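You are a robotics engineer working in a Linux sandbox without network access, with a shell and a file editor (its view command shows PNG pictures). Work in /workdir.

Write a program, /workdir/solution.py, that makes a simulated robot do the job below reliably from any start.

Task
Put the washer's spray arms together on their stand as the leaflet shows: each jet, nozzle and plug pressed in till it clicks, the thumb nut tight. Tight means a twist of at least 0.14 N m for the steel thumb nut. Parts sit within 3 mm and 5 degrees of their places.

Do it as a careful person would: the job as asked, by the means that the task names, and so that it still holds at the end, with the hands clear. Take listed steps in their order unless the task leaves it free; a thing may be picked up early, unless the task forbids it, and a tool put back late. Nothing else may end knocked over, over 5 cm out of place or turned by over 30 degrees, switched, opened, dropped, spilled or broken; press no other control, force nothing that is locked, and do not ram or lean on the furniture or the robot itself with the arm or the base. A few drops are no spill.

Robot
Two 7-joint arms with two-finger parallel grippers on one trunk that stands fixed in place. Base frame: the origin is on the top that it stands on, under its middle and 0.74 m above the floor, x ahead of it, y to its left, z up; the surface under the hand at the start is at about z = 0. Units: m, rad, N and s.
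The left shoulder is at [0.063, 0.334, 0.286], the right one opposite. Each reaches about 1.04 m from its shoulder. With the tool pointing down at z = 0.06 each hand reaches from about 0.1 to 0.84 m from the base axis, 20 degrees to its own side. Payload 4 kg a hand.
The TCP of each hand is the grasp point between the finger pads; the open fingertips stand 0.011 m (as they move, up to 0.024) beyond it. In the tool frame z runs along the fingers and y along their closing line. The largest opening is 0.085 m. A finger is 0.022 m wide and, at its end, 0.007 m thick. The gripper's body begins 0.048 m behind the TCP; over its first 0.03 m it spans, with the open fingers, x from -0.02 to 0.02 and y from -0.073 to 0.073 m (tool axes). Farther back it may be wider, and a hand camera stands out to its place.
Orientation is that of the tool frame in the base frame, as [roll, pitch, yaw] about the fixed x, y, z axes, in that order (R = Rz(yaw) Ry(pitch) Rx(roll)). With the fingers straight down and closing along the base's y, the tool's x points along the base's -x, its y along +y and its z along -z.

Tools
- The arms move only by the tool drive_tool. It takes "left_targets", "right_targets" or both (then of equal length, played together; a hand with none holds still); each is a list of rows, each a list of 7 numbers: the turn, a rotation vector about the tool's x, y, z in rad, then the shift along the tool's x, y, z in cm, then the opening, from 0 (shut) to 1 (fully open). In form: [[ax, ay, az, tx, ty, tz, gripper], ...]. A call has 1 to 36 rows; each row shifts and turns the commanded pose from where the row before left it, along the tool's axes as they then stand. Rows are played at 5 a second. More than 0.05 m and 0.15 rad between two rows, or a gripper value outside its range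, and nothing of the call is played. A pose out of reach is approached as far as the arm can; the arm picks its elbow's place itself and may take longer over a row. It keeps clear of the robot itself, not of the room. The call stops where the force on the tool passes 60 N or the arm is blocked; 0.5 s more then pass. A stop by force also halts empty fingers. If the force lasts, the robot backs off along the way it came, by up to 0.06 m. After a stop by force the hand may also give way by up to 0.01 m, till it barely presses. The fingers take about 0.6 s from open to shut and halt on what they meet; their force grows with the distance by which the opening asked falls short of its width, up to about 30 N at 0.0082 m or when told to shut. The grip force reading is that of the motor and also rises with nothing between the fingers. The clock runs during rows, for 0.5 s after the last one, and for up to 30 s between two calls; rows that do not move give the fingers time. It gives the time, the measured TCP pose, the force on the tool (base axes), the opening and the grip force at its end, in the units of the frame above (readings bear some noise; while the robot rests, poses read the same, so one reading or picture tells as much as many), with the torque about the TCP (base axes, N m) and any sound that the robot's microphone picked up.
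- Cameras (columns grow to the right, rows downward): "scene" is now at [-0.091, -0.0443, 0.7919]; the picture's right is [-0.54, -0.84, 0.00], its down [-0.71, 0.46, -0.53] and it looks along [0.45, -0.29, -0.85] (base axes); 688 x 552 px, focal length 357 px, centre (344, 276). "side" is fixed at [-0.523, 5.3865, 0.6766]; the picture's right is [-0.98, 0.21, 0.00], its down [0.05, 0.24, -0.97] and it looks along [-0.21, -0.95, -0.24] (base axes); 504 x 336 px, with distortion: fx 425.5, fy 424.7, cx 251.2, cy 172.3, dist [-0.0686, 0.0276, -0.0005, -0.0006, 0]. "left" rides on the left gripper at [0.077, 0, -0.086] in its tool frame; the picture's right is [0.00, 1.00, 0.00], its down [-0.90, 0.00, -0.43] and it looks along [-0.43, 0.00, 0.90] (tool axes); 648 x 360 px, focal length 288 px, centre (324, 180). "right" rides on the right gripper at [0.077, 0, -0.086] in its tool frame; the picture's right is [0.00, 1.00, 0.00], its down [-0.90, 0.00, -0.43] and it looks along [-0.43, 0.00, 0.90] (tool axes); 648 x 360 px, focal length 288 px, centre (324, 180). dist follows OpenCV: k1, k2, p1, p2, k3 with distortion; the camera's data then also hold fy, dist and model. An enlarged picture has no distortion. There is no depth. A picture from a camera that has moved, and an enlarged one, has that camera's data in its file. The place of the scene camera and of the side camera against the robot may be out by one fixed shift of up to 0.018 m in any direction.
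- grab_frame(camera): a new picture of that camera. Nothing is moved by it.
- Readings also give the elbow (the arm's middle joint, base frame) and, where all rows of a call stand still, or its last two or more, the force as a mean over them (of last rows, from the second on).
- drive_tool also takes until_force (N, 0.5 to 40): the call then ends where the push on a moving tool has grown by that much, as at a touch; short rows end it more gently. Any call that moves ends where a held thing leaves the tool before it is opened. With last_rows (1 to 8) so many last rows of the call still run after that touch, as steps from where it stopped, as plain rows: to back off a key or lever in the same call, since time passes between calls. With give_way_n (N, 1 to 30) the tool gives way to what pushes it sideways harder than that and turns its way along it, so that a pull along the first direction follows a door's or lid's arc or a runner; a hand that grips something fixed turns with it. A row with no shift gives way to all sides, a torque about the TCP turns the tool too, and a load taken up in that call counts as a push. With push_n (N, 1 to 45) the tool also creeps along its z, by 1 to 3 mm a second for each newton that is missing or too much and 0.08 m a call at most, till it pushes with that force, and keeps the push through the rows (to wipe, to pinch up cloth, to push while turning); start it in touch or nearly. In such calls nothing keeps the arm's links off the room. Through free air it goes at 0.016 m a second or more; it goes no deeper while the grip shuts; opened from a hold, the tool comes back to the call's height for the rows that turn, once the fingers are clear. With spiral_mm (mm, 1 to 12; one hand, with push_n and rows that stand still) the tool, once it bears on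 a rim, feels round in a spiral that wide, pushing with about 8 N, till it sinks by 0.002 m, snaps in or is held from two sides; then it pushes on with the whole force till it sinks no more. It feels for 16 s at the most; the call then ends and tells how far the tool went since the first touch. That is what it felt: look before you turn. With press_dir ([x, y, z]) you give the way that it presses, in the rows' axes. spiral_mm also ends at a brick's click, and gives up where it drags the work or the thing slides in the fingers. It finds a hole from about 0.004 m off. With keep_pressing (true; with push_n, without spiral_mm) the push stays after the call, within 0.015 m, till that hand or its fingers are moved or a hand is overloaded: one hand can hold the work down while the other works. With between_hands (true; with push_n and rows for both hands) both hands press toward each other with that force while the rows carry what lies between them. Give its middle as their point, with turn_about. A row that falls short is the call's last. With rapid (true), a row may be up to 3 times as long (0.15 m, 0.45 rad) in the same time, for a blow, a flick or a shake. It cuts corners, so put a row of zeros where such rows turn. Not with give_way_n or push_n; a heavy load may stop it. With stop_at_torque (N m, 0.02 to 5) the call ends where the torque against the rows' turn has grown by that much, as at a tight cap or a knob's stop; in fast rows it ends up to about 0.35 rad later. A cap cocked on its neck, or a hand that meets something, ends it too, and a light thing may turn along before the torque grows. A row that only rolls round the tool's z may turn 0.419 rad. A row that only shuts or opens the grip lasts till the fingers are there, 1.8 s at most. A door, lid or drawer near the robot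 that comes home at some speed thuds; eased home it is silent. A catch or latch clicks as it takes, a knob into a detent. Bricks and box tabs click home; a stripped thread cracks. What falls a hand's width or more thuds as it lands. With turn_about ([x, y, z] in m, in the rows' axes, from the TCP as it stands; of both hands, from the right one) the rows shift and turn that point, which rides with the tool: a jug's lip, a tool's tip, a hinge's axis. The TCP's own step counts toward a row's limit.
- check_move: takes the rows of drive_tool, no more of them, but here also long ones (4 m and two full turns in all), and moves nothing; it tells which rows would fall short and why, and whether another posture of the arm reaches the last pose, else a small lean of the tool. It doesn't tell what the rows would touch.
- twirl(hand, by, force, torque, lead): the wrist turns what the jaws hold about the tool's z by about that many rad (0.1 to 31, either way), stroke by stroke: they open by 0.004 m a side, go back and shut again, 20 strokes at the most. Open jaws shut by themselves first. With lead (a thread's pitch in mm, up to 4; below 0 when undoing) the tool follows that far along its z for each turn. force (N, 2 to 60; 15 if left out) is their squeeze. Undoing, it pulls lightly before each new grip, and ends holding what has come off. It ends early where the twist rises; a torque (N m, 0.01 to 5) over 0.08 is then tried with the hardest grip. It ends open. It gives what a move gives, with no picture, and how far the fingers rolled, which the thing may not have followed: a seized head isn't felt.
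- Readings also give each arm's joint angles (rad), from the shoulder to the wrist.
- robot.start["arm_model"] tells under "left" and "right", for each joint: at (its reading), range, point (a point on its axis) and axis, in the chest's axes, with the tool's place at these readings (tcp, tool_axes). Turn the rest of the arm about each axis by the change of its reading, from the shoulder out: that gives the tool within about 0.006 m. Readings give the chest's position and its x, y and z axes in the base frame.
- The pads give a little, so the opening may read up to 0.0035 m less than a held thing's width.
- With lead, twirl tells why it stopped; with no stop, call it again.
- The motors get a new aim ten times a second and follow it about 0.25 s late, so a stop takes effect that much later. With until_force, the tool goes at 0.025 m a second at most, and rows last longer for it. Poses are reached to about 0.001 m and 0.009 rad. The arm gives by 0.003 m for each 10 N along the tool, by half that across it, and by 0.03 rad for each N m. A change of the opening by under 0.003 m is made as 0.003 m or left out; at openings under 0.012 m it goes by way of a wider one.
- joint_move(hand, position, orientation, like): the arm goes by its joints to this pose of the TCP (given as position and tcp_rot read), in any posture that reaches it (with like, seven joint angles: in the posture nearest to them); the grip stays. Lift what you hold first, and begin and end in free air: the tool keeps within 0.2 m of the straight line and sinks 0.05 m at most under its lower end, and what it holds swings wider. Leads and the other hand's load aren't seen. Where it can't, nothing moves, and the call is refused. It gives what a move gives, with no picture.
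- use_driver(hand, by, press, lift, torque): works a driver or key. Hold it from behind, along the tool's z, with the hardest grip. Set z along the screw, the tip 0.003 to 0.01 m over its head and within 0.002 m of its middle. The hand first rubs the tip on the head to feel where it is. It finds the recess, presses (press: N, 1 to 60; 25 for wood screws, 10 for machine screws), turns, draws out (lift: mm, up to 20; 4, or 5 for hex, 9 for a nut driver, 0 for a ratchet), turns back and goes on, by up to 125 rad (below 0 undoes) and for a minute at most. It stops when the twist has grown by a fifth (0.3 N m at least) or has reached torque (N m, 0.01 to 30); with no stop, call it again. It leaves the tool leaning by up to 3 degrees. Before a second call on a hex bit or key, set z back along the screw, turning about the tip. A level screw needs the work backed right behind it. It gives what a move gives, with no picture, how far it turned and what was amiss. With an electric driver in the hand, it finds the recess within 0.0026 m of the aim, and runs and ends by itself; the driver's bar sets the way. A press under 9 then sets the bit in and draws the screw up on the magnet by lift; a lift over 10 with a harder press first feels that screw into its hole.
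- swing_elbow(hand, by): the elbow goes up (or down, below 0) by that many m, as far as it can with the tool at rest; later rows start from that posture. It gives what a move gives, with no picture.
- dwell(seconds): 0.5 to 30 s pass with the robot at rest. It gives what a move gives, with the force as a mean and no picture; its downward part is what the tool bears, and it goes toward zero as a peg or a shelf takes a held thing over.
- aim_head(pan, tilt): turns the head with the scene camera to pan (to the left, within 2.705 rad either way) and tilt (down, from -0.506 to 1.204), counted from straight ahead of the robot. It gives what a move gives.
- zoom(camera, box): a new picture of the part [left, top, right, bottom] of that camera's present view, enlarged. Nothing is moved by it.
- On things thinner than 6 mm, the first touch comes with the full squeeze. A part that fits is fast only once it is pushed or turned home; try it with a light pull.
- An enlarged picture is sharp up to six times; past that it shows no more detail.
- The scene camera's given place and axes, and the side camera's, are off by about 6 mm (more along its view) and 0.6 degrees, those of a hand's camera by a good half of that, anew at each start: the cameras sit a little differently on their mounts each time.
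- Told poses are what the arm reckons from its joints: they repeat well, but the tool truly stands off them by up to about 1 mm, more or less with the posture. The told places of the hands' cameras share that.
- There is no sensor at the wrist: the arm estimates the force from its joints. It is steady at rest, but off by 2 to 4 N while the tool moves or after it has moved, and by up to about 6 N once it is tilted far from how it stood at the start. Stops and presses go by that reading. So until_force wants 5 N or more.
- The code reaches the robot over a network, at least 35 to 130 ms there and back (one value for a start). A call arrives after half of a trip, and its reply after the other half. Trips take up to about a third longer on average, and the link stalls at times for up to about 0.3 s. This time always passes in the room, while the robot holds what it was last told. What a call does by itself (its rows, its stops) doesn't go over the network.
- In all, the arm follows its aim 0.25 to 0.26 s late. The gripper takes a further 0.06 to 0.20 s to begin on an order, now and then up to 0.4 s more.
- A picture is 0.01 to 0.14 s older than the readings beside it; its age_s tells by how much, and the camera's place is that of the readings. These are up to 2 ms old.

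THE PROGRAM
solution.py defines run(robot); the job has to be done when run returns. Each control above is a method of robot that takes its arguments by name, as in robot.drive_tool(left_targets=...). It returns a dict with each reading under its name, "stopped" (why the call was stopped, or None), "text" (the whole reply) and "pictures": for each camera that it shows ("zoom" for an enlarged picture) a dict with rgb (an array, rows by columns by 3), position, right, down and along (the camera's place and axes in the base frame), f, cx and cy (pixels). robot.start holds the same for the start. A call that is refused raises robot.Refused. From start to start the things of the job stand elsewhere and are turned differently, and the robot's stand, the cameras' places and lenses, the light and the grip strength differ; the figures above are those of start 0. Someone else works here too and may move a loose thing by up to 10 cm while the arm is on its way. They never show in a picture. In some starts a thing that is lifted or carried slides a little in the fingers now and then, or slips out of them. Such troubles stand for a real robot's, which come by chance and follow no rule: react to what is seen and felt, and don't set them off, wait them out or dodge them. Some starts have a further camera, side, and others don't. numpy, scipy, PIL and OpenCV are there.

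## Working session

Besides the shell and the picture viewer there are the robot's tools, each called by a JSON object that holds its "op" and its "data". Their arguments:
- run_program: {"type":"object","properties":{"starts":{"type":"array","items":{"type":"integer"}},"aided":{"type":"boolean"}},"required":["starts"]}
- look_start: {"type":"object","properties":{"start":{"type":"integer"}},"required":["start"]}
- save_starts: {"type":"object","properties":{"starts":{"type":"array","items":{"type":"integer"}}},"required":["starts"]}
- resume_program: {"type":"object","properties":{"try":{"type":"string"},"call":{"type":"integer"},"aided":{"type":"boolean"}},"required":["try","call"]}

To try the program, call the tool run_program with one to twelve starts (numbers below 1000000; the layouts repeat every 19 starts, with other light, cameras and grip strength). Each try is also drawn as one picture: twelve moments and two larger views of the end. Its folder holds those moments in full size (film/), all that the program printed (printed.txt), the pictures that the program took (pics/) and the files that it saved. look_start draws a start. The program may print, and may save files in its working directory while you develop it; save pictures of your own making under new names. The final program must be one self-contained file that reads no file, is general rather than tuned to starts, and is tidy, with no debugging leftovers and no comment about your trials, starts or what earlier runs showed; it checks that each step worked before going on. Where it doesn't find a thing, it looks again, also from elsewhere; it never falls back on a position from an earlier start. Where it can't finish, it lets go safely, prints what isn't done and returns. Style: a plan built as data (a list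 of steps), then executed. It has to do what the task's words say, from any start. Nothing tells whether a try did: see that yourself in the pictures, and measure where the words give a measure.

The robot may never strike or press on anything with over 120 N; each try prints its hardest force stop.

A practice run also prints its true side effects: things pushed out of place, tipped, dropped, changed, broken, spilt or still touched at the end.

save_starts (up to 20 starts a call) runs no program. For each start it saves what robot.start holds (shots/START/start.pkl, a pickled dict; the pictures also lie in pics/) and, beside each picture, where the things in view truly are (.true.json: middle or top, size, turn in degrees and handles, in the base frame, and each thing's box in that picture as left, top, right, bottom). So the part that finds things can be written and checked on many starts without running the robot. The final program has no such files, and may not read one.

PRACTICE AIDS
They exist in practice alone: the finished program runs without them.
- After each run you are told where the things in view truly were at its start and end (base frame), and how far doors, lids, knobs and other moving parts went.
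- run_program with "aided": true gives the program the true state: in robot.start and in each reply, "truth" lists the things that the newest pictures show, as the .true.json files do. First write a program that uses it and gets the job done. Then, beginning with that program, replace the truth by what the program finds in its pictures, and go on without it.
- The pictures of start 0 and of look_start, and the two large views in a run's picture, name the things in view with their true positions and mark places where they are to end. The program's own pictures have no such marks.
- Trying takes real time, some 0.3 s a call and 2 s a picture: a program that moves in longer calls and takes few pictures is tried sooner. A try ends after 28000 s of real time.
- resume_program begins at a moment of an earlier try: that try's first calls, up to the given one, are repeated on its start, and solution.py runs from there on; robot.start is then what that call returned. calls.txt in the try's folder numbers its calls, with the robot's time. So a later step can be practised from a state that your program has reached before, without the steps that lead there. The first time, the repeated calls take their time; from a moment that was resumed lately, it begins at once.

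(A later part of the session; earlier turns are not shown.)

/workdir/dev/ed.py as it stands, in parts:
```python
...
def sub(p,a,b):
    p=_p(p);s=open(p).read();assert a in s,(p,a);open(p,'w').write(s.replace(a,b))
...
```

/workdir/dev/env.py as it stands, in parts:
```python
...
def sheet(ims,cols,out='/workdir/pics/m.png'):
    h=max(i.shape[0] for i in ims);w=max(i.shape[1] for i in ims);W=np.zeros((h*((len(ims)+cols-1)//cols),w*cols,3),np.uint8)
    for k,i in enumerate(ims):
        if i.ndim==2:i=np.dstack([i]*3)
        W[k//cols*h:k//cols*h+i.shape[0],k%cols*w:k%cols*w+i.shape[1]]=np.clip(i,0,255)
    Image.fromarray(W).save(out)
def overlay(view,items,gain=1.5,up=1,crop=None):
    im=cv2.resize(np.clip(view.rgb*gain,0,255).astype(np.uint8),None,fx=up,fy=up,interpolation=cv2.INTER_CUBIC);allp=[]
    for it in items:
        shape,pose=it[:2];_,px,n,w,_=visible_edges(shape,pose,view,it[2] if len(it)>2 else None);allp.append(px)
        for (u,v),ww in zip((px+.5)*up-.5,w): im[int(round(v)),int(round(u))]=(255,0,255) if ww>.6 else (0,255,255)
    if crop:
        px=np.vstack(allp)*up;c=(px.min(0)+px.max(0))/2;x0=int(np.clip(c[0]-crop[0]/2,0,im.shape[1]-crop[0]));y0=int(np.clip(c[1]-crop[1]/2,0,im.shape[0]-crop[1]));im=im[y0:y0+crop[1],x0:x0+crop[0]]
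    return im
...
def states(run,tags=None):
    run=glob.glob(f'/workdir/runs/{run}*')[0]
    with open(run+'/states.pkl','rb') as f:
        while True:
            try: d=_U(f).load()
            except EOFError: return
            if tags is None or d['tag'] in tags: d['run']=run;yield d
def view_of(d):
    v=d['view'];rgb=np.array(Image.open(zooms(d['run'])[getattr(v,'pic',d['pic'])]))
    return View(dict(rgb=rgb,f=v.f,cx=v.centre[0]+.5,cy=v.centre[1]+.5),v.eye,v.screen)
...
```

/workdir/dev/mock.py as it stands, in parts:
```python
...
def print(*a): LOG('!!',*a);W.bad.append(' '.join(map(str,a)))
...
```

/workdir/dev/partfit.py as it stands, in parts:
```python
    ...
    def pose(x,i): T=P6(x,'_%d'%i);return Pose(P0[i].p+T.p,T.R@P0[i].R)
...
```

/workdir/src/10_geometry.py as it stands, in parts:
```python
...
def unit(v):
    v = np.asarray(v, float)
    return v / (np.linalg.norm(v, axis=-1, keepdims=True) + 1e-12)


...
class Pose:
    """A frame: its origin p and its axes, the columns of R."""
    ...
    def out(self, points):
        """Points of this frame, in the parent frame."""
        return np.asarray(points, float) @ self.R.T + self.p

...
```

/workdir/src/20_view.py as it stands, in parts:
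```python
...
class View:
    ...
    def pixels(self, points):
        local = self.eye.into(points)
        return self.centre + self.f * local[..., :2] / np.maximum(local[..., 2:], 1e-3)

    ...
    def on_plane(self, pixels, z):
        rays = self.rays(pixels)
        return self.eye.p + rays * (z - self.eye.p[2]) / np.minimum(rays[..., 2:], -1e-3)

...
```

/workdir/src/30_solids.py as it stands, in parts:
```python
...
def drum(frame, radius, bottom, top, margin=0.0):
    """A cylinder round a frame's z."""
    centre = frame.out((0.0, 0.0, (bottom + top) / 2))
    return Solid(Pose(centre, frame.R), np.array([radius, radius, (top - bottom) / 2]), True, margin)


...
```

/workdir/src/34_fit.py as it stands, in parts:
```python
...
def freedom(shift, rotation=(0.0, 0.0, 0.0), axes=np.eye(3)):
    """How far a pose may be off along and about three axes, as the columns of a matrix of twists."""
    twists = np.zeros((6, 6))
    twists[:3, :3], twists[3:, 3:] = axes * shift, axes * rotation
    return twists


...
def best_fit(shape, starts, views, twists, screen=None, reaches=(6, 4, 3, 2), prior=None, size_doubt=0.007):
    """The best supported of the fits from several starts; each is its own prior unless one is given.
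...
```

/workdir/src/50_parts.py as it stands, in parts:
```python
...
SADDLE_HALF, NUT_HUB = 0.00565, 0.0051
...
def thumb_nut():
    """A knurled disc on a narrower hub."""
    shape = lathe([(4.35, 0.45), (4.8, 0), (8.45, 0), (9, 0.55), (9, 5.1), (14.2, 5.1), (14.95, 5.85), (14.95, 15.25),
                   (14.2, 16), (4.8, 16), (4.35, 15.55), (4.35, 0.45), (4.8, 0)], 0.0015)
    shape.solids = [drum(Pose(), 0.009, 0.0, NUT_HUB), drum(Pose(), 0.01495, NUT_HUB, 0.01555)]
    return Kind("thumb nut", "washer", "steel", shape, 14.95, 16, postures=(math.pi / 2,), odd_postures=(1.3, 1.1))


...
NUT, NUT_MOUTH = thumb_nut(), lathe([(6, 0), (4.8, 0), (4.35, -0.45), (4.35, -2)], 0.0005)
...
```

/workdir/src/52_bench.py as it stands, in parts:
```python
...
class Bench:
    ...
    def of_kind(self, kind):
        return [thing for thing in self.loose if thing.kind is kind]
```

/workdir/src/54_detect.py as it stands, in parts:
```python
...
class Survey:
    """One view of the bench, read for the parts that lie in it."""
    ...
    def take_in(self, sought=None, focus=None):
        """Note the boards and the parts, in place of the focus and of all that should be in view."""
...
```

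```bash
cd /workdir && cat src/90_plan.py src/62_grasps.py src/74_gauges.py dev/env.py dev/hooks.py dev/stop.py dev/build.sh
```

```text
# ---------------------------------------------------------------- the job

# A part, and its seat in the stand's frame: x, y and z in mm, and its turn.
Place = namedtuple("Place", "kind x y z yaw", defaults=(0.0,))

LEAFLET_ORDER = [
    Place(RING, 0, 0, 24),
    Place(WASH_ARM, 0, 0, 34, math.pi / 2),
    *[Place(kind, 0, side * y, 52) for kind, y in ((BLUE_JET, 55), (BLUE_JET, 90), (ORANGE_JET, 122), (PLUG, 154))
      for side in (1, -1)],
    Place(SLEEVE, 0, 0, 58),
    Place(RINSE_ARM, 0, 0, 80),
    *[Place(NOZZLE, side * x, 0, 96) for x in (58, 106) for side in (1, -1)],
    Place(BUSH, 0, 0, 96),
    Place(NUT, 0, 0, 104),
]

# Where a hand goes to look for the stand: the share of its reach that it keeps, its height, and the x that it looks at.
LOOKOUTS = ((1.0, 0.44, 0.47), (0.85, 0.5, 0.53), (1.0, 0.5, 0.42), (0.75, 0.42, 0.5))


def lookout(arm, share, height, ahead):
    place = arm.chain.shoulder + share * (arm.pose.p - arm.chain.shoulder)
    return Pose(place, tool_axes(0.0, 0.21 + math.atan2(ahead - place[0], height + 0.1))).at_height(height)


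class Job:
    """The things that a step of the plan can do. Each raises a Setback if it has not worked."""

    def __init__(self, robot):
        self.robot, readings = robot, dict(robot.start)
        self.arms = [Arm(robot, side, readings) for side in ("left", "right")]
        for arm, other in zip(self.arms, self.arms[::-1]):
            arm.other = other
        self.has_head_view = "head pan, tilt" in readings
        self.lookouts = itertools.cycle([(arm, lookout(arm, *place)) for place in LOOKOUTS for arm in self.arms])
        self.scout = self.fitter = self.seat = None
        self.seats = {}

    def next_overview(self):
        """First the view of the head's camera, if there is a head; then those of the hands, from high up."""
        if self.has_head_view:
            self.has_head_view, picture = False, self.robot.start["pictures"]["scene"]
            screen = Solids([solid for arm in self.arms for solid in arm.body() + [arm.foot]])
            return View(picture, told_pose(picture), screen)
        arm, pose = next(self.lookouts)
        if arm.bench:
            arm.travel(pose)
        else:
            arm.drive(straight(arm.pose, pose))
        return arm.look((0.0, 0.0, *FRAME))

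    def find_stand(self):
        bench = find_bench(self.next_overview())
        if bench is None:
            raise Setback("the stand does not show in this view")
        for arm in self.arms:
            arm.take_bench(bench)
        self.scout = Scout(bench, self.arms)
        if not self.scout.place_stand():
            raise Setback("the hands' cameras do not show the stand")
        self.fitter = Fitter(bench, self.arms, self.scout)
        for place in LEAFLET_ORDER:
            pose = flat_pose(place.x / 1000, place.y / 1000, place.yaw, place.z / 1000)
            self.seats[place] = Thing(place.kind, bench.stand * pose)

    def find_parts(self):
        self.scout.survey([place.kind for place in LEAFLET_ORDER])
        self.scout.calibrate()

    def make_room(self, kind):
        seats = list(self.seats.values())
        last = max(number for number, seat in enumerate(seats) if seat.kind is kind)
        self.seat = seats[last]
        self.fitter.free(self.seat, solids_of(seats[:last]))

    def fit(self, place):
        self.seat = self.seats[place]
        self.fitter.fit_part(self.seat)

    def withdraw(self):
        if self.fitter is None:
            return
        self.fitter.let_go(self.seat)
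        for arm in sorted(self.arms, key=lambda arm: arm.pose.p[2]):
            if not (arm.park() or arm.travel(arm.pose.at_height(0.3))):
                raise Setback(f"the {arm.side} arm finds no way out of the work")


Step = namedtuple("Step", "what action arguments attempts is_needed", defaults=((), 4, True))

PLAN = [
    Step("find the stand", Job.find_stand, attempts=9),
    Step("find the parts", Job.find_parts),
    *[Step(f"keep the {kind.name} within reach", Job.make_room, (kind,), is_needed=False) for kind in KINDS[3:]],
    *[Step(f"fit the {place.kind.name}", Job.fit, (place,), attempts=12) for place in LEAFLET_ORDER],
]
LAST_STEP = Step("take the hands away", Job.withdraw)


def carry_out(job, step):
    """Try a step till it works. Tells whether it did."""
    for _ in range(step.attempts):
        try:
            step.action(job, *step.arguments)
            return True
        except Setback as setback:
            print(f"{step.what}: {setback}")
    return False


def run(robot):
    job, undone = Job(robot), list(PLAN)
    while undone and (carry_out(job, undone[0]) or not undone[0].is_needed):
        undone.pop(0)
    if not carry_out(job, LAST_STEP):
        undone.append(LAST_STEP)
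    print("Not done: " + "; ".join(step.what for step in undone) if undone else "The spray arms are put together.")
# ---------------------------------------------------------------- ways of holding a part

FINGER_GAP = 0.0012
LEANS = (0.0, 0.27, -0.27, 0.52, -0.52, 0.66, -0.68, 0.8, 1.0)
FINE_LEANS = np.linspace(-0.75, 1.2, 27)

# `lie` is the part's pose once the fingers have closed and drawn it straight.
Grasp = namedtuple("Grasp", "cost pose width lie")


def pinch(point, floor, yaw, lean, width, by_front=False):
    """The tool's pose with the pads' lowest corner at the height `floor`, and their middle (or their front edge)
    level with a point."""
    height, slope = point[2] - floor, max(math.tan(abs(lean)), 1e-6)
    back, front = -height * slope, min(height / slope, 2 * PAD_HALF_WIDTH / math.cos(lean) - height * slope)
    side, axes = math.copysign(1, lean), tool_axes(yaw, lean)
    corner = point - height * UP - side * (front if by_front else (back + front) / 2) * heading(yaw)
    return Pose(corner - axes @ (-side * PAD_HALF_WIDTH, 0.0, fingertip(width)), axes)


def drawn_straight(thing, point, yaw):
    """A part's pose once fingers that close on a point of it, across `yaw`, have set its axis square to their line."""
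    closing = heading(yaw + math.pi / 2)
    square = thing.axis - (thing.axis @ closing) * closing
    rotation = turn(angle_between(thing.axis, square) * unit(cross(thing.axis, square)))
    return Pose(point, rotation) * Pose(-point) * thing.pose


def bar_grasps(thing, level):
    """Grasps across a spray arm, near its middle; the high ones clear the stand's plate."""
    kind, width = thing.kind, 2 * thing.kind.radius
    offsets = (0.0, 0.01, -0.01, 0.02, -0.02, 0.03, -0.03) + (0.05, -0.05, 0.08, -0.08) * (kind is RINSE_ARM)
    lie = drawn_straight(thing, thing.middle, thing.pose.yaw)
    for yaw, offset, lean, (high, floor) in itertools.product(
            (thing.pose.yaw, thing.pose.yaw + math.pi), offsets, (0.0, 0.2, -0.2, 0.4, -0.4, 0.6),
            ((0.0, 0.002), (1.0, PLATE_TOP + 0.002))):
        under = thing.pose.at_height(level).out((offset, 0.0, 0.0))
        pose = pinch(under + (0.65 * kind.height + high * 0.002) * UP, under[2] + floor, yaw, lean, width)
        yield Grasp((45 if kind is WASH_ARM else 20) * abs(offset) + 1.2 * abs(lean) + high, pose, width, lie)


def upright_grasps(thing, level, leans):
    kind, width = thing.kind, 2 * thing.kind.radius
    floor = level + max(0.0015, kind.height - 0.012)
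    point = np.array([*thing.middle[:2], (floor + 2 * (level + kind.height)) / 3])
    for yaw in YAWS:
        lie = drawn_straight(thing, thing.middle, yaw)
        yield from (Grasp(abs(lean), pinch(point, floor, yaw, lean, width), width, lie) for lean in leans)


def axis_point(thing, level, z):
    """A point on the axis of a thing that lies on its side at a level."""
    point = thing.pose.out((0.0, 0.0, z))
    return point if thing.is_askew else np.array([*point[:2], level + thing.kind.radius])


def lying_grasps(thing, level, leans):
    """Grasps across the barrel, also a little askew, and from end to end."""
    kind, width, centre = thing.kind, 2 * thing.kind.radius, axis_point(thing, level, thing.kind.barrel / 2)
    stemward, floor = math.atan2(-thing.axis[1], -thing.axis[0]), max(level + FINGER_GAP, centre[2] - 0.55 * kind.height)
    for side, skew, lean in itertools.product((0.0, math.pi), (0.0, 0.2, -0.2, 0.38, -0.38), leans):
        yaw = stemward + side + skew
        yield Grasp(0.8 * abs(lean) + 3 * abs(skew), pinch(centre, floor, yaw, lean, width), width,
                    drawn_straight(thing, centre, yaw))
    length = kind.height + kind.stem
    for side, lean in itertools.product((math.pi / 2, -math.pi / 2), leans) if abs(thing.axis[2]) < 0.2 else ():
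        pose = pinch(axis_point(thing, level, kind.height - length / 2), floor, stemward + side, lean, length)
        yield Grasp(0.7 + 0.8 * abs(lean), pose, length, thing.pose)


def corner_grasps(thing, level, leans):
    """Grasps of a lying thing from corner to corner."""
    stemward = math.atan2(-thing.axis[1], -thing.axis[0])
    for side, skew in itertools.product((math.pi / 2, -math.pi / 2), (0.26, -0.26, 0.52, -0.52, 0.79, -0.79)):
        yaw = stemward + side + skew
        reach = thing.points @ heading(yaw + math.pi / 2)
        middle, width = thing.points[[reach.argmin(), reach.argmax()]].mean(0), np.ptp(reach) - 0.001
        for lean in leans:
            pose = pinch(np.array([*middle[:2], level + thing.kind.radius]), level + FINGER_GAP, yaw, lean, width)
            yield Grasp(1.2 + 0.8 * abs(lean), pose, width, thing.pose)


def head_grasps(thing, level):
    """Grasps of a lying peg from behind its head, which leave the stem standing out."""
    kind, width, stemward = thing.kind, 2 * thing.kind.radius, math.atan2(-thing.axis[1], -thing.axis[0])
    for cost, lean in ((0.0, 0.9), (0.25, 1.02), (0.5, 0.78)):
        overhang = (2 * PAD_HALF_WIDTH * math.sin(lean) + FINGER_GAP - kind.radius) / math.tan(lean)
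        front = axis_point(thing, level, float(np.clip(overhang + 0.0065 - kind.stem, 0.0042, 0.0056)))
        pose = pinch(front, level + FINGER_GAP, stemward, lean, width, by_front=True)
        yield Grasp(cost, pose, width, thing.pose)


def fitting_grasps(thing, level):
    """The grasps after which a part can be fitted."""
    if thing.kind.form == "bar":
        return bar_grasps(thing, level)
    if thing.kind.form == "peg":
        return head_grasps(thing, level) if abs(thing.axis[2]) < 0.2 else ()
    return () if thing.is_lying else upright_grasps(thing, level, (0.0,) if thing.kind is NUT else LEANS)


def all_grasps(thing, level):
    if thing.kind.form == "bar":
        return bar_grasps(thing, level)
    if thing.is_lying:
        return itertools.chain(lying_grasps(thing, level, LEANS), fitting_grasps(thing, level))
    return upright_grasps(thing, level, LEANS)


def tight_grasps(thing, level):
    """Grasps for a small thing in a tight spot: in finer steps, and also with the edge of the pads."""
    sources = (lying_grasps, corner_grasps) if thing.is_lying else (upright_grasps,)
    for grasp in itertools.chain(*(source(thing, level, FINE_LEANS) for source in sources)):
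        yaw, lean = yaw_and_lean(grasp.pose)
        for shift in (0.0, 0.004, -0.004, 0.0075, -0.0075):
            if abs(lean) < 0.35 or shift == 0 or thing.is_lying and shift * lean < 0:
                yield grasp._replace(cost=grasp.cost + 100 * abs(shift), pose=grasp.pose.shifted(shift * heading(yaw)))


def finger_foot(pose, width):
    """The height of the pads' lowest corner."""
    return min(pose.out((x, y, fingertip(width)))[2] for x in (-PAD_HALF_WIDTH, PAD_HALF_WIDTH)
               for y in (-width / 2, width / 2))


def placing(held, width, goal, level):
    """The tool's pose that brings a held part to a goal, or as close over it as keeps the fingers above a level;
    and by how much that falls short."""
    pose = goal * held.pose.inverse()
    short = max(0.0, level + 0.0009 - finger_foot(pose, width))
    return pose.raised(short), short


def swivelled(held, width, pitch, roll=0.0):
    """A held part after it has turned between the pads: about their closing line, and to one side."""
    pads = Pose((0.0, 0.0, fingertip(width) - 0.008))
    aside = turn(roll * unit(cross(held.axis, (0.0, 1.0, 0.0))))
    return Thing(held.kind, pads * Pose(R=about_y(pitch) @ aside) * pads.inverse() * held.pose)


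def rolled(held, pose):
    """A lying part's pose, rolled about its axis so that the fingers that hold it point down as far as they can;
    for one that is held by its ends, also with the fingers leaning."""
    fingers, down = held.pose.R[2], -pose.R[2]
    upright = math.atan2(down[1], down[0]) - math.atan2(fingers[1], fingers[0])
    leans = (0.0, 0.3, -0.3, 0.6, -0.6) if abs(held.axis[1]) > 0.7 else (0.0,)
    return [pose * flat_pose(0, 0, upright + lean) for lean in leans]
# ---------------------------------------------------------------- measuring at the stand

TOPPLED = 0.72


def measure_hold(arm, view, screen=()):
    """How the held part truly lies between the fingers: about as it was taken, or else swivelled far from that."""
    held, shape = arm.held, arm.held.kind.shape
    screen = finger_solids(arm.width) + palm_solids(arm.width) + moved(screen, arm.pose.inverse())
    own = view.seen_from(arm.pose, Solids(screen))
    skew, size_doubt = (0.05, 0.04) if held.kind.form == "peg" else (0.01, 0.01)
    twists = freedom((0.0012, 0.0004, 0.0012), (skew, 0.1, skew))
    sight_axes = axis_pose(held.middle, (held.middle - own.eye.p) * (1.0, 0.0, 1.0)).R
    reach = (0.006, 0.0, 0.0 if held.kind.form == "peg" else 0.006)

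    def search(pitches, rolls, prior):
        poses = [swivelled(held, arm.width, pitch, roll).pose for pitch in pitches for roll in rolls]
        starts = [held.pose] + scan(shape, poses, [own], reach, 0.0008, axes=sight_axes, count=3)
        return best_fit(shape, starts, [own], twists, None, (12, 8, 5, 3, 2), prior, size_doubt)

    near = search(np.linspace(-0.09, 0.09, 7) if held.kind.form == "bar" else np.linspace(-0.4, 0.4, 9), [0.0], held.pose)
    if near.support > 0.55:
        return near
    rolls = np.linspace(-0.2, 0.2, 5) if held.kind.form == "peg" else [0.0]
    far = search(np.linspace(-0.8, 0.8, 41 if held.kind.form == "bar" else 17), rolls, None)
    return far if far.support > max(near.support + 0.12, 0.5) else near


def measure_seat(bench, view, seat):
    """Where a view shows a seat: by the arm that has the hole, or by the stand and what sits on its spindle."""
    if seat.kind.form == "peg":
        last = max(number for number, thing in enumerate(bench.fitted) if thing.kind.form == "bar")
        marks = bench.fitted[last:]
        twists = freedom((0.001, 0.001, 0.0007), (0.003, 0.003, 0.01))
    else:
        marks = [thing for thing in bench.fitted if thing.kind.form == "washer"][-1:]
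        twists = freedom((0.0015, 0.0015, 0.0007), (0.002, 0.002, 0.005))
    frame = Pose(seat.pose.p)
    shapes = [thing.kind.shape.at(frame.inverse() * thing.pose) for thing in marks]
    others = solids_of(thing for thing in bench.fitted + bench.loose if thing not in marks)
< truncated lines 306-358 >
...ip((px+.5)*up-.5,w): im[int(round(v)),int(round(u))]=(255,0,255) if ww>.6 else (0,255,255)
    if crop:
        px=np.vstack(allp)*up;c=(px.min(0)+px.max(0))/2;x0=int(np.clip(c[0]-crop[0]/2,0,im.shape[1]-crop[0]));y0=int(np.clip(c[1]-crop[1]/2,0,im.shape[0]-crop[1]));im=im[y0:y0+crop[1],x0:x0+crop[0]]
    return im
def residuals(shape,pose,view,screen=None,reach=3):
    pts,px,n,w,_=visible_edges(shape,pose,view,screen)
    if len(pts)<1: return pts,px,n,w,np.zeros(0),np.zeros(0)
    pl,st=edge_candidates(view,px,n,reach);m=st*np.exp(-.5*(pl/(.6*reach))**2);b=m.argmax(1);e=np.arange(len(b))
    return pts,px,n,w,pl[e,b],m[e,b]
def bundle(build,x0,sig,iters=(6,4,3,3,2,2),verbose=True,fsc=.5):
    """build(x)->[(shape,pose,view,screen)]; x: dict; sig: dict of prior sigmas. Point identity via nearest 3D match."""
    from scipy.spatial import cKDTree
    names=list(sig);x=dict(x0)
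    for reach in iters:
        base=build(x);R=[residuals(*b,reach=reach) for b in base];J=[]
        for k in names:
            h=sig[k]*0.01;x2=dict(x);x2[k]+=h;col=[]
            for b,r in zip(build(x2),R):
                if len(r[0])==0: continue
                p2=b[1].out(b[0].edges(b[1].into(b[2].eye.p))[0]);d,i=cKDTree(p2).query(r[0]);dv=((b[2].pixels(p2[i])-r[1])*r[2]).sum(1)/0.01
                dv[d>0.0003]=0;col.append(dv)
            J.append(np.concatenate(col))
        J=np.array(J).T;res=np.concatenate([r[4] for r in R]);w0=np.concatenate([r[3]*r[5] for r in R]);st=np.array([(x[k]-x0[k])/sig[k] for k in names]);d=np.zeros(len(names))
        for _ in range(5):
            w=w0/(1+((res-J@d)/max(fsc,reach*.25))**2)/.5**2*.3;H=J.T@(J*w[:,None])+np.eye(len(names));d=np.linalg.solve(H,J.T@(w*res)-st)
        for k,dd in zip(names,d): x[k]+=dd*sig[k]
    sd=np.sqrt(np.diag(np.linalg.inv(H)))
    if verbose: print(' '.join('%s=%.2f(%.2f)'%(k,x[k],s*sig[k]) for k,s in zip(names,sd) if k[0]!='_'),'| rms %.2f sup %.2f'%(np.sqrt(np.average((res-J@d)**2,weights=w)),w0.sum()/np.concatenate([r[3] for r in R]).sum()))
    return x
def P6(x,k): return Pose(np.array([x[k+c] for c in 'xyz'])/1000,turn(np.radians([x[k+c] for c in 'abc'])))
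def add6(x,sig,k,sp,sr):
    for c in 'xyz': x[k+c]=0.;sig[k+c]=sp
    for c in 'abc': x[k+c]=0.;sig[k+c]=sr
class _U(pickle.Unpickler):
    def persistent_load(s,k): return None if k[0]=='none' else globals()[k[1]] if k[0]=='cls' else next(x for x in KINDS if x.name==k[1])
def states(run,tags=None):
    run=glob.glob(f'/workdir/runs/{run}*')[0]
    with open(run+'/states.pkl','rb') as f:
        while True:
            try: d=_U(f).load()
            except EOFError: return
            if tags is None or d['tag'] in tags: d['run']=run;yield d
def view_of(d):
    v=d['view'];rgb=np.array(Image.open(zooms(d['run'])[getattr(v,'pic',d['pic'])]))
    return View(dict(rgb=rgb,f=v.f,cx=v.centre[0]+.5,cy=v.centre[1]+.5),v.eye,v.screen)
def zooms(run): return sorted(glob.glob(glob.glob(run if run[0]=='/' else f'/workdir/runs/{run}*')[0]+'/pics/*_zoom.png'),key=lambda f:int(f.split('/')[-1].split('_')[0]))
def mocked(name):
    with open('/tmp/mock/%s.pkl'%name,'rb') as f:
        while True:
            try: yield _U(f).load()
            except EOFError: return
def why(P,move):
    arm,(fh,fl)=move.arm,P.obstacles[move.arm]
    if arm.chain.slack(arm.chain.posture(move.pose))<.06: return 'reach'
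    if arm.ease(move.pose,fl)<.06: return 'links'
    if hand_gap(move.pose,move.opening,fh)<.0003: return 'hand'
    if arm.ease(move.hover,fl)<.06: return 'uplinks'
    if len(move.watch) and fh.hide(move.hover.out(arm.mount.p),move.watch).any(): return 'view'
    return 'ok' if P.strain(move) is not None else 'gap'
from collections import Counter
def ptxt(p): y,l=yaw_and_lean(p);return '%s yaw %.0f lean %.0f'%(np.round(p.p*1000),math.degrees(y),math.degrees(l))
def fit_of(s):
    sc=next(states('021_start0' if s==0 else '038_start%d'%s if s<7 else '039_start%d'%s,('surveyed',)))['scout'];sc=Scout(sc.bench,sc.arms);f=Fitter(sc.bench,sc.arms,sc)
    for a in sc.arms: a.is_calibrated=True
    f.seats={p:Thing(p.kind,f.bench.stand*flat_pose(p.x/1000,p.y/1000,p.yaw,p.z/1000)) for p in LEAFLET_ORDER}
    return f
def show_holds(cases,cols=2,gain=1.3,refit=False):
    ims=[]
    for run,pics in cases:
        for d in states(run,('hold',)):
            if d['pic'] in pics:
                v=view_of(d);arm=d['arm'];r=measure_hold(arm,v) if refit else d['result']
                own=v.seen_from(arm.pose,Solids(finger_solids(arm.width)+palm_solids(arm.width)))
                im=overlay(own,[(arm.held.kind.shape,r.pose)],gain=gain)
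                cv2.putText(im,'%s %d %.2f'%(run[4:],d['pic'],r.support),(5,20),0,.6,(0,255,0),1);ims.append(im)
    sheet(ims,cols)
def _old_state(self,st):
    self.__dict__.update(st)
    if 'aim' in st: self.pose=st['aim'].shifted(st['drift'])
Arm.__setstate__=_old_state
# development hooks: log and state dumps
import pickle, time, io, builtins, traceback, os
np.set_printoptions(precision=1, suppress=True, linewidth=200)
STOP_AT = RESUME = ONLY = None
class _G: n = 0; log = None; robot = None; arms = []; truth = None; fitter = None; clock = 0; t0 = 0; cpu = 0; pic = -1
def LOG(*a):
    builtins.print('#%d %.0fs' % (_G.n, _G.clock), *a, file=_G.log); _G.log.flush()
def print(*a):
    builtins.print('#%d' % _G.n, *a); LOG('!!', *a)
class _Proxy:
    def __init__(s, r): s.r = r; s.start = r.start; s.Refused = r.Refused
    def __getattr__(s, name):
        def f(**k):
            try: r = getattr(s.r, name)(**k)
            except s.Refused as e: LOG('REFUSED', name, e); raise
            _G.n += 1; _G.clock = r.get('clock', _G.clock)
            if r.get('truth') is not None and r.get('pictures'): _G.truth = r['truth']
            if name == 'zoom': _G.pic += 1
            ex = [l for l in r['text'].split('\n') if not any(l.startswith(p) for p in ('clock', 'left_', 'right_', 'chest', 'head', 'right joints', 'left joints'))]
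            if name == 'check_move':
                if 'fall short' in r['text']: LOG('check', r['text'][:200])
            elif name != 'zoom' and (ex or name not in ('drive_tool', 'joint_move')): LOG('>>', name, {a: b for a, b in k.items() if 'targets' not in a}, ex)
            return r
        return f
class _P(pickle.Pickler):
    def persistent_id(s, o):
        if isinstance(o, Kind): return ('kind', o.name)
        if isinstance(o, type) and globals().get(o.__name__) is o and o.__name__ != 'Rotation': return ('cls', o.__name__)
        if isinstance(o, _Proxy) or isinstance(o, np.ndarray) and o.ndim == 3 and o.size > 100000: return ('none', 0)
def dump(tag, **state):
    with open('states.pkl', 'ab') as f: _P(f).dump(dict(tag=tag, n=_G.n, pic=_G.pic, truth=_G.truth, **state))
def bare(view):
    v = copy.copy(view); v.fields = {}; v.rgb = v.smooth = v.log = None; return v
def true_of(kind, p):
    T = [t for t in _G.truth or [] if t['name'].split()[-1] == kind.name.split()[-1] and (kind.form != 'bar' or kind.name in t['name'])]
    if not T: return ''
    t = min(T, key=lambda t: np.linalg.norm(t['centre'] - p)); return 'true %s tilt %s yaw %s' % ((np.array(t['centre']) - p) * 1000, t['tilt'], t['yaw'])
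def centre(kind, pose): return pose.out((0, 0, (kind.height + .006 * (kind is WASH_ARM) - kind.stem) / 2))
def wrap_(owner, name, after=None, before=None):
    old = owner[name] if isinstance(owner, dict) else getattr(owner, name)
    def new(*a, **k):
        if before: before(*a, **k)
        t = time.process_time(); r = old(*a, **k)
        if after: after(r, time.process_time() - t, *a, **k)
        return r
    if isinstance(owner, dict): owner[name] = new
    else: setattr(owner, name, new)
def pose_txt(p): y, l = yaw_and_lean(p); return '%s yaw %.0f lean %.0f' % (p.p * 1000, math.degrees(y), math.degrees(l))
def fit_txt(r): return 'sup %.2f seen %.2f size %.1f' % (r.support, r.seen, r.state[-1] * .7)
def _hold(r, t, arm, view, *x):
    d = arm.held.pose.inverse() * r.pose; k = arm.held.kind
    LOG('  hold pic', _G.pic, fit_txt(r), 'moved', (r.pose.p - arm.held.pose.p) * 1000, np.degrees(turn_of(r.pose.R @ arm.held.pose.R.T)), true_of(k, centre(k, arm.pose * r.pose)))
    dump('hold', view=bare(view), arm=arm, result=r)
def _seat(r, t, bench, view, seat):
    LOG('  seat pic', _G.pic, fit_txt(r), 'shift', (r.pose.p - seat.pose.p) * 1000, 'yaw %.2f' % math.degrees(wrap(r.pose.yaw - seat.pose.yaw)))
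    dump('seat', view=bare(view), bench=bench, seat=seat, result=r)
def _seated(r, t, bench, view, seat, most):
    LOG('  seated pic', _G.pic, fit_txt(r[0]), 'height %.1f' % (1000 * r[2]), 'tilt %.1f' % math.degrees(math.acos(min(1, r[0].pose.R[2, 2]))), true_of(seat.kind, centre(seat.kind, seat.pose)))
    dump('seated', view=bare(view), bench=bench, seat=seat, most=most, result=r)
wrap_(globals(), 'measure_hold', _hold); wrap_(globals(), 'measure_seat', _seat); wrap_(globals(), 'measure_seated', _seated)
wrap_(globals(), 'camera_mount', lambda r, t, p: LOG('mount', (r[0].p - CAMERA_MOUNT.p) * 1000, 'sup %.2f' % r[1]))
wrap_(Arm, 'look', lambda r, t, *a: setattr(r, 'pic', _G.pic))
def _take_in(s, sought=None, focus=None): dump("survey", view=bare(s.view), bench=s.bench, focus=focus, sought=sought)
def _took(r, t, s, sought=None, focus=None):
    extra = ''
    if focus:
        c = [x for x in s.bench.of_kind(focus.kind) if np.linalg.norm(x.middle - focus.middle) < .03]
        extra = ['m%.2f %s %s' % (x.merit, (x.middle - focus.middle) * 1000, true_of(x.kind, centre(x.kind, x.pose))) for x in c]
    LOG('  survey pic', _G.pic, '%.1fs' % t, 'loose', len(s.bench.loose), 'boards', len(s.bench.boards), extra)
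wrap_(Survey, 'take_in', _took, _take_in)
wrap_(Arm, 'travel', lambda r, t, a, goal, *x, **k: (t > 1.5 or not r or _G.far) and LOG(' travel', a.side, r, pose_txt(goal), '%.1fs' % t), lambda a, goal, *x, **k: setattr(_G, 'far', not a.pose.is_near(goal, .02, .2)))
wrap_(Arm, 'feel', lambda r, t, a, goal, *x: LOG(' feel short %.1f' % (1000 * r), 'F', a.force, 'w %.1f' % (1000 * a.width)))
_bd = Arm.bear_down
def _bear(a, point, course, steering):
    trace, p0 = [], a.measured().out(point)
    try:
        for sunk, load in _bd(a, point, course, steering):
            d = (a.measured().out(point) - p0) * 1000
            trace.append('%.1f:%.0f' % (1000 * sunk, load) + ('(%.1f,%.1f)' % tuple(d[:2]) if np.hypot(*d[:2]) > 1 else '')); yield sunk, load
    finally: LOG(' bear', a.side, ' '.join(trace[1:]))
Arm.bear_down = _bear
def _sl(a, goal, step=0):
    import sys
    f = sys._getframe(2)
    if f.f_code.co_name == 'press' and 'felt' in f.f_locals: LOG(' felt %.1f' % (1000 * f.f_locals['felt']))
wrap_(Arm, 'slide', None, _sl)
wrap_(Fitter, 'grip', lambda r, t, f, m: LOG(' gripped', m.thing.kind.name, "%.2f" % yaw_and_lean(m.pose)[1], 'cost %.2f' % m.cost, 'w %.1f' % (1000 * m.arm.width)))
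wrap_(Fitter, 'lay_down', lambda r, t, f, a, b: LOG(' laid down', f.bench.stand.into(f.bench.loose[-1].middle) * 1000))
wrap_(Planner, 'berths', lambda r, t, *a: LOG(' berths', len(r), '%.1fs' % t))
for _n in ('insert', 'thread'): wrap_(Fitter, _n, lambda r, t, *a: LOG(' lowered height', r and round(1000 * r, 1)))
wrap_(Fitter, 'sound', lambda r, t, f, a, s: LOG(' sound', r and a.pose.R[:, 1] @ (r.p - a.pose.p) * 1000, r and (r.p - a.pose.p) * 1000))
wrap_(Fitter, 'depth_in_hole', lambda r, t, f, a, s: LOG(' depth %.1f of %.1f' % (1000 * r, 1000 * s)))
wrap_(Fitter, 'twirl', lambda r, t, f, a, *x: LOG(' twirl', a.measured().p * 1000, a.joints, a.reading('elbow'), r['stopped']))
wrap_(Fitter, 'sweep', lambda r, t, f, m: LOG(' swept', m.thing.kind.name, m.way, pose_txt(m.pose)))
def _search(s, kind, count=1, near=None):
    LOG(' search', kind.name, count, near)
    if time.time() - _G.t0 > LIMIT: raise SystemExit
    if near is None:
        _G.full += 1
        if _G.full > FULL_SEARCHES: raise SystemExit
_G.full = 0; FULL_SEARCHES = 4
wrap_(Scout, 'search', None, _search)
def _step(job, step):
    f = _G.fitter = job.fitter; LOG('STEP', step.what, step.arguments[0][1:4] if step.action is Job.fit else '', 'real %.0f cpu %.0f' % (time.time() - _G.t0, time.process_time()))
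    if STOP_AT == -1 and step.action is Job.make_room: dump('step', fitter=f, seat=None); raise SystemExit
    if step.action is Job.fit:
        dump('step', fitter=f, seat=job.seats[step.arguments[0]])
        if STOP_AT is not None and len(f.bench.fitted) >= STOP_AT: raise SystemExit
    if time.time() - _G.t0 > LIMIT: raise SystemExit
LIMIT = 12000
wrap_(globals(), 'carry_out', None, _step)
wrap_(globals(), 'find_bench', lambda r, t, v: LOG('bench', r and (r.stand.p * 1000, r.leaflet.p * 1000), v.eye.p * 1000))
def _surveyed(r, t, s, wanted):
    b = s.bench; LOG('stand', b.stand.p * 1000, 'yaw %.2f' % math.degrees(b.stand.yaw), 'leaflet', b.leaflet.p * 1000)
    LOG('found', [(k.name.split()[-1], ['%.2f' % x.merit for x in b.of_kind(k)]) for k in KINDS]); dump('surveyed', scout=s)
    print('counts', [len(b.of_kind(k)) for k in KINDS], len(b.boards))
wrap_(Scout, 'survey', _surveyed)
class _U(pickle.Unpickler):
    def persistent_load(s, k): return None if k[0] == 'none' else globals()[k[1]] if k[0] == 'cls' else next(x for x in KINDS if x.name == k[1])
def _resume(robot):
    import glob
    with open(glob.glob('/workdir/runs/%s*' % RESUME[0])[0] + '/states.pkl', 'rb') as f:
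        while True:
            d = _U(f).load()
            if d['tag'] in ('step', 'surveyed') and d['n'] == RESUME[1]: break
    _G.pic = len(robot.start['pictures']) - 1 if 'zoom' in robot.start['pictures'] else -1
    _G.n = d['n']; old = d.get('fitter'); scout = old.scout if old else d['scout']
    for a in scout.arms: a.robot = robot
    job = Job.__new__(Job); job.robot, job.arms = robot, scout.arms
    job.scout = Scout(scout.bench, scout.arms); f = job.fitter = Fitter(scout.bench, scout.arms, job.scout)
    job.seats = {p: Thing(p.kind, f.bench.stand * flat_pose(p.x / 1000, p.y / 1000, p.yaw, p.z / 1000)) for p in LEAFLET_ORDER}
    job.scout.calibrate()
    for i, step in enumerate(s for s in PLAN if s.action is Job.fit):
        if (ONLY is None or i in ONLY) and not any(np.linalg.norm(job.seats[step.arguments[0]].pose.p - t.pose.p) < .001 for t in f.bench.fitted):
            if not carry_out(job, step): break
    carry_out(job, LAST_STEP)
_run = run
def run(robot):
    _G.log = open('log.txt', 'w'); _G.t0 = time.time()
    _G.robot = _Proxy(robot)
    try: _resume(_G.robot) if RESUME else _run(_G.robot)
    except SystemExit: pass
    except Exception: LOG(traceback.format_exc()); raise
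    finally: LOG('END real %.0f cpu %.0f' % (time.time() - _G.t0, time.process_time()))
STOP_AT = None
#!/bin/bash
cd /workdir; python3 - "$@" <<'P'
import glob,sys
parts=[open(f).read().strip('\n') for f in sorted(glob.glob('src/*.py'))+sys.argv[1:]]
open('solution.py','w').write(parts[0]+'\n\n'+'\n\n\n'.join(parts[1:])+'\n')
P
python3 -c "import ast;ast.parse(open('/workdir/solution.py').read())"
```

```bash
cd /workdir && cat dev/ed.py; sed -n 1,25p dev/env.py; cat /tmp/d2.py; ls runs | tail -8; awk -F'[# ]' '$2>20 && $2<200' runs/053_start42*/log.txt | grep -v 'survey pic.*boards 2 $' | cut -c1-200 | head -70
```

```text
import os
def _p(p): return p if os.path.exists(p) else '/workdir/src/%s.py'%p
def sub(p,a,b):
    p=_p(p);s=open(p).read();assert a in s,(p,a);open(p,'w').write(s.replace(a,b))
def between(p,a,b,new):
    p=_p(p);s=open(p).read();i=s.index(a);j=s.index(b,i) if b else len(s);open(p,'w').write(s[:i]+new+s[j:])
import glob,pickle,json,time,sys
from PIL import Image
for _f in sorted(glob.glob('/workdir/src/*.py')): exec(compile(open(_f).read(),_f,'exec'))
np.set_printoptions(precision=3,suppress=True,linewidth=170)
def start(s): return pickle.load(open(f'/workdir/shots/{s}/start.pkl','rb'))
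def sheet(ims,cols,out='/workdir/pics/m.png'):
    h=max(i.shape[0] for i in ims);w=max(i.shape[1] for i in ims);W=np.zeros((h*((len(ims)+cols-1)//cols),w*cols,3),np.uint8)
    for k,i in enumerate(ims):
        if i.ndim==2:i=np.dstack([i]*3)
        W[k//cols*h:k//cols*h+i.shape[0],k%cols*w:k%cols*w+i.shape[1]]=np.clip(i,0,255)
    Image.fromarray(W).save(out)
def overlay(view,items,gain=1.5,up=1,crop=None):
    im=cv2.resize(np.clip(view.rgb*gain,0,255).astype(np.uint8),None,fx=up,fy=up,interpolation=cv2.INTER_CUBIC);allp=[]
    for it in items:
        shape,pose=it[:2];_,px,n,w,_=visible_edges(shape,pose,view,it[2] if len(it)>2 else None);allp.append(px)
        for (u,v),ww in zip((px+.5)*up-.5,w): im[int(round(v)),int(round(u))]=(255,0,255) if ww>.6 else (0,255,255)
    if crop:
        px=np.vstack(allp)*up;c=(px.min(0)+px.max(0))/2;x0=int(np.clip(c[0]-crop[0]/2,0,im.shape[1]-crop[0]));y0=int(np.clip(c[1]-crop[1]/2,0,im.shape[0]-crop[1]));im=im[y0:y0+crop[1],x0:x0+crop[0]]
    return im
def residuals(shape,pose,view,screen=None,reach=3):
    pts,px,n,w,_=visible_edges(shape,pose,view,screen)
    if len(pts)<1: return pts,px,n,w,np.zeros(0),np.zeros(0)
    pl,st=edge_candidates(view,px,n,reach);m=st*np.exp(-.5*(pl/(.6*reach))**2);b=m.argmax(1);e=np.arange(len(b))
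    return pts,px,n,w,pl[e,b],m[e,b]
def bundle(build,x0,sig,iters=(6,4,3,3,2,2),verbose=True,fsc=.5):
exec(open('dev/env.py').read())
RIM=lathe([(6,16),(4.8,16),(4.35,15.55),(4.35,14)],0.0005,solid=False);RIM.cones=[]
def rim(view,p,S):
    r=best_fit(RIM,[Pose(p)],[view],freedom((.0003,.0003,0)),None,(3,2),Pose(p));return r.support
def probe(run,sel):
    for d in states(run,('survey',)):
        v=d['view'];pic=getattr(v,'pic',d['pic'])
        T=[x for x in d['truth'] or [] if 'nut' in x['name']]
        b=d['bench'];near=b.of_kind(NUT)
        if not sel(d,pic): continue
        c=np.array(T[0]['centre']) if T else near[0].middle if near else None
        if c is None: continue
        view=view_of(d);px=view.pixels(c)
        if not view.holds(px[None],20)[0]: continue
        S=Survey(view,b);H=[h for h in S.holes() if np.linalg.norm(h-px)<.016*S.scale]
        R=[t for h in H for t in S.posed(NUT,b.levels_along(view,h,NUT.height),[math.pi/2])]
        if not R: continue
        t=likeliest(R)
        if t.merit<.4: continue
        disc=t.pose.out((0,0,.0105));q=view.on_plane(view.pixels(disc),disc[2]-.0051)
        p2=np.array([*q[:2],t.pose.p[2]])
        a,o=rim(view,t.pose.p,S),rim(view,p2,S)
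        print(run[:3],run[9:],pic,'tilt',T and T[0]['tilt'],'d %.2f st %.2f m %.2f rim %.2f other %.2f'%(np.linalg.norm(view.eye.p-c),unit(view.eye.p-c)[2],t.merit,a,o),'FLIP' if o>a+.2 else '',flush=True)
if sys.argv[1]=='a':
    probe('052_start42',lambda d,p:p==22 or 26<=p<=30);probe('052_start38',lambda d,p:p in(20,44) or 26<=p<=32)
else:
    for s in range(31,42): probe('050_start%d'%s,lambda d,p:d['focus'] is not None and d['focus'].kind is NUT)
050_start41
050_start42
051_start38
051_start41
052_start38
052_start42
053_start35
053_start42
#22 74s  travel right True [296.7   0.  346.6] yaw -0 lean 15 0.1s
#25 86s  travel right True [250.  296.7 346.6] yaw 90 lean 15 0.1s
#27 86s stand [274.1 -50.2   0. ] yaw 0.12 leaflet [172.5  59.4   0. ]
#27 86s found [('arm', ['0.72']), ('arm', ['0.81']), ('ring', ['0.84']), ('sleeve', ['0.83']), ('bush', ['0.84']), ('nut', ['0.65', '0.65', '0.66', '0.66']), ('plug', ['0.88', '0.79']), ('jet', ['0.86
#27 86s !! counts [1, 1, 1, 1, 1, 4, 2, 2, 4, 4] 2
#29 99s  travel right True [ 262.  -537.9  390. ] yaw -46 lean 0 0.1s
#31 109s  travel left True [372.9 100.  256.6] yaw 180 lean 15 0.1s
#35 111s mount [ 2.7 -0.2  2.4] sup 0.96
#37 111s STEP flip  real 117 cpu 45
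#37 111s  berths 806 4.9s
#40 142s  travel left True [ 291.8 -434.3   64.9] yaw 75 lean -30 0.2s
#42 142s   survey pic 20 2.7s loose 18 boards 2 ['m0.77 [2.1 1.7 0.1] true [-0.1 -1.7 -0.2] tilt 0 yaw -17.0']
#42 142s  search thumb nut 4 [ 0.3 -0.4  0. ]
#43 151s  travel left True [ 248.5 -348.5  256.6] yaw -45 lean 15 0.2s
#46 170s  travel left True [ 251.5 -248.5  256.6] yaw -135 lean 15 0.1s
#49 196s  travel left True [ 295.8 -433.4   64.3] yaw 60 lean -39 0.1s
#51 196s  search thumb nut 4 [ 0.3 -0.4  0. ]
#52 203s  travel left True [ 248.5 -348.5  256.6] yaw -45 lean 15 0.1s
#55 223s  travel left True [ 295.4 -435.2   64.9] yaw 60 lean -30 0.1s
#60 230s  feel short 1.3 F [-0.5  0.3  0.4] w 40.4
#62 232s  gripped thumb nut -0.52 cost 0.73 w 29.2
#64 242s  travel left True [ 426.  -398.9   52.2] yaw -30 lean 60 0.3s
#66 244s  feel short 0.3 F [-0.9 -1.4 -0.2] w 29.2
#71 263s  travel left True [137.6 609.5 390. ] yaw 74 lean 0 1.0s
#73 267s  travel right True [ 451.2 -413.5   67.1] yaw -30 lean -30 0.1s
#75 270s  feel short 0.6 F [0.  0.  3.6] w 40.4
#77 272s  gripped thumb nut -0.52 cost 1.17 w 30.0
#79 284s  travel right True [ 560.3 -346.1   52.2] yaw 75 lean 60 0.4s
#81 286s  feel short 0.5 F [-0.4 -0.8  1.2] w 30.0
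#83 288s  laid down [ 290. -280.    8.]
#83 288s  laid down [ 290. -280.    8.]
#84 288s SNAP snap 29 true [0.3 0.6 0. ] tilt 180 yaw -37.0
#84 288s  search thumb nut 1 [ 0.6 -0.3  0. ]
#85 293s  travel right True [ 548.5 -451.5  256.6] yaw 45 lean 15 0.1s
#87 293s SEEN [(0.793011697557607, array([-0., -0.,  1.])), (0.7885632006545594, array([-0., -0.,  1.])), (0.7877948602050763, array([-0., -0.,  1.])), (0.7916609218085855, array([-0., -0.,  1.])), (0
#89 307s  travel right True [ 564.5 -329.3   62.6] yaw 30 lean 0 0.1s
#91 307s   survey pic 32 2.6s loose 23 boards 2 ['m0.52 [ 1.9  0.9 -1.7] true [-1.4 -0.6  2.5] tilt 180 yaw -37.0']
#95 314s  feel short 0.7 F [-0.1  1.1  1.2] w 42.8
#97 316s  gripped thumb nut 0.00 cost 0.00 w 29.6
#97 316s TAKEN
#98 317s  travel right True [ 565.2 -329.4   60.4] yaw 15 lean -1 0.0s
#100 320s  feel short 0.6 F [-0.4  2.1  0.3] w 29.6
#102 322s  laid down [ 290. -280.    8.]
#103 322s SNAP snap 33 
#103 322s STEP foot  real 346 cpu 122
#104 328s  travel right True [ 262.  -537.9  390. ] yaw -46 lean 0 0.1s
#107 339s  travel left True [ 244.8 -231.3   62.3] yaw -38 lean -15 0.2s
#109 339s   survey pic 34 1.6s loose 23 boards 2 ['m0.89 [-0.1 -0.7  0.3] ']
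#113 345s  feel short 0.4 F [0.3 0.  0.4] w 35.2
#115 348s  gripped red nozzle -0.27 cost 0.92 w 22.8
#116 349s  travel left False [ 136.1 -314.2   57. ] yaw 15 lean -34 0.2s
#116 349s  travel left False [ 129.4 -295.    57. ] yaw 30 lean -34 0.1s
#116 349s  travel left False [ 118.  -278.2   57. ] yaw 45 lean -34 0.1s
#116 349s  travel left False [ 137.6 -334.4   57. ] yaw -0 lean -34 0.1s
#116 349s  travel left False [ 102.7 -265.    57. ] yaw 60 lean -34 0.1s
#116 349s !! foot: there is no way to lay down the red nozzle
#116 349s STEP take the hands away  real 369 cpu 130
#118 352s  berths 336 4.7s
#120 360s  travel left True [ 276.9 -370.8   57.1] yaw -30 lean 17 0.1s
#122 363s  feel short 0.4 F [-1.2 -0.4  0.9] w 22.8
#124 364s  laid down [  10.  -320.     6.9]
#127 374s  travel left True [137.6 609.5 390. ] yaw 74 lean 0 0.2s
#127 374s !! The spray arms are put together.
#127 374s END real 391 cpu 136
```

```bash
cd /workdir && python3 - <<'E'
exec(open('dev/ed.py').read())
sub('50_parts',"shape.solids = [drum(Pose(), 0.009, 0.0, NUT_HUB), drum(Pose(), 0.01495, NUT_HUB, 0.01555)]","shape.solids = [drum(Pose(), 0.009, 0.0, 0.01555), drum(Pose(), 0.01495, NUT_HUB, 0.01555)]")
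E
cat > /tmp/d3.py <<'E'
exec(open('dev/env.py').read())
ims=[]
_w=Survey.which_way_up
def w(self,nut):
    disc, top = nut.pose.out([(0.0, 0.0, (NUT_HUB + NUT.height) / 2), (0.0, 0.0, NUT.height)])
    other_top = np.array([*self.view.on_plane(self.view.pixels(disc), disc[2] - NUT_HUB)[:2], top[2]])
    a,b=(best_fit(NUT_MOUTH, [Pose(place)], [self.view], freedom((0.0003, 0.0003, 0.0)), None, (3, 2)) for place in (top, other_top))
    print('   wwu m%.2f'%nut.merit,nut.middle*1000,nut.axis,'up %.2f over %.2f'%(a.support,b.support),'sep %.1f'%(1000*np.linalg.norm(top-other_top)))
    return _w(self,nut)
Survey.which_way_up=w
for d in states('053_start42',('survey',)):
    v=d['view'];pic=getattr(v,'pic',d['pic'])
    if 29<=pic<=32:
        view=view_of(d);b=d['bench'];b.loose=[t for t in b.loose if t.kind is not NUT]
        T=[x for x in d['truth'] or [] if 'nut' in x['name']]
        c=np.array([.5645,-.3293,.008])
        print(pic,T and T[0]['centre'],'steep',unit(view.eye.p-c)[2])
        Survey(view,b).take_in(NUT)
        print([(t.merit,t.middle*1000,t.axis) for t in b.of_kind(NUT)])
        if b.of_kind(NUT):
            t=b.of_kind(NUT)[0]
            ims+= [overlay(view,[(NUT.shape,t.pose)],up=2,crop=(400,400))]
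            px=view.pixels(t.middle)*2;im=cv2.resize(np.clip(view.rgb*1.5,0,255).astype(np.uint8),None,fx=2,fy=2)
            x0=int(np.clip(px[0]-200,0,im.shape[1]-400));y0=int(np.clip(px[1]-200,0,im.shape[0]-400));ims.append(im[y0:y0+400,x0:x0+400])
sheet(ims,4)
E
python3 /tmp/d3.py
```

```text
30 [0.565, -0.329, 0.008] steep 0.970281721133256
   wwu m0.37 [ 322.306 -240.982    8.084] [ 0.001 -0.     1.   ] up 0.36 over 0.38 sep 4.6
   wwu m0.59 [ 564.512 -329.347    7.176] [-0.    -0.001  1.   ] up 0.87 over 0.87 sep 1.3
   wwu m0.44 [ 569.275 -334.178    7.883] [-0. -0.  1.] up 0.39 over 0.47 sep 1.2
[(0.5929433257950444, array([ 564.512, -329.347,    7.176]), array([-0.   , -0.001,  1.   ]))]
31 [0.565, -0.329, 0.008] steep 0.970281721133256
   wwu m0.58 [ 564.345 -328.104    7.565] [-0.    -0.002  1.   ] up 0.89 over 0.88 sep 1.3
   wwu m0.41 [ 568.867 -333.466    7.926] [-0. -0.  1.] up 0.40 over 0.47 sep 1.2
[(np.float64(0.5757936141656739), array([ 564.345, -328.104,    7.565]), array([-0.   , -0.002,  1.   ]))]
32 [0.565, -0.329, 0.008] steep 0.8718377513117632
   wwu m0.42 [ 567.763 -327.239    7.807] [-0.  0.  1.] up 0.14 over 0.57 sep 2.8
[(0.5151726485003363, array([ 566.369, -328.449,    5.517]), array([-0.025, -0.002,  1.   ]))]
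```

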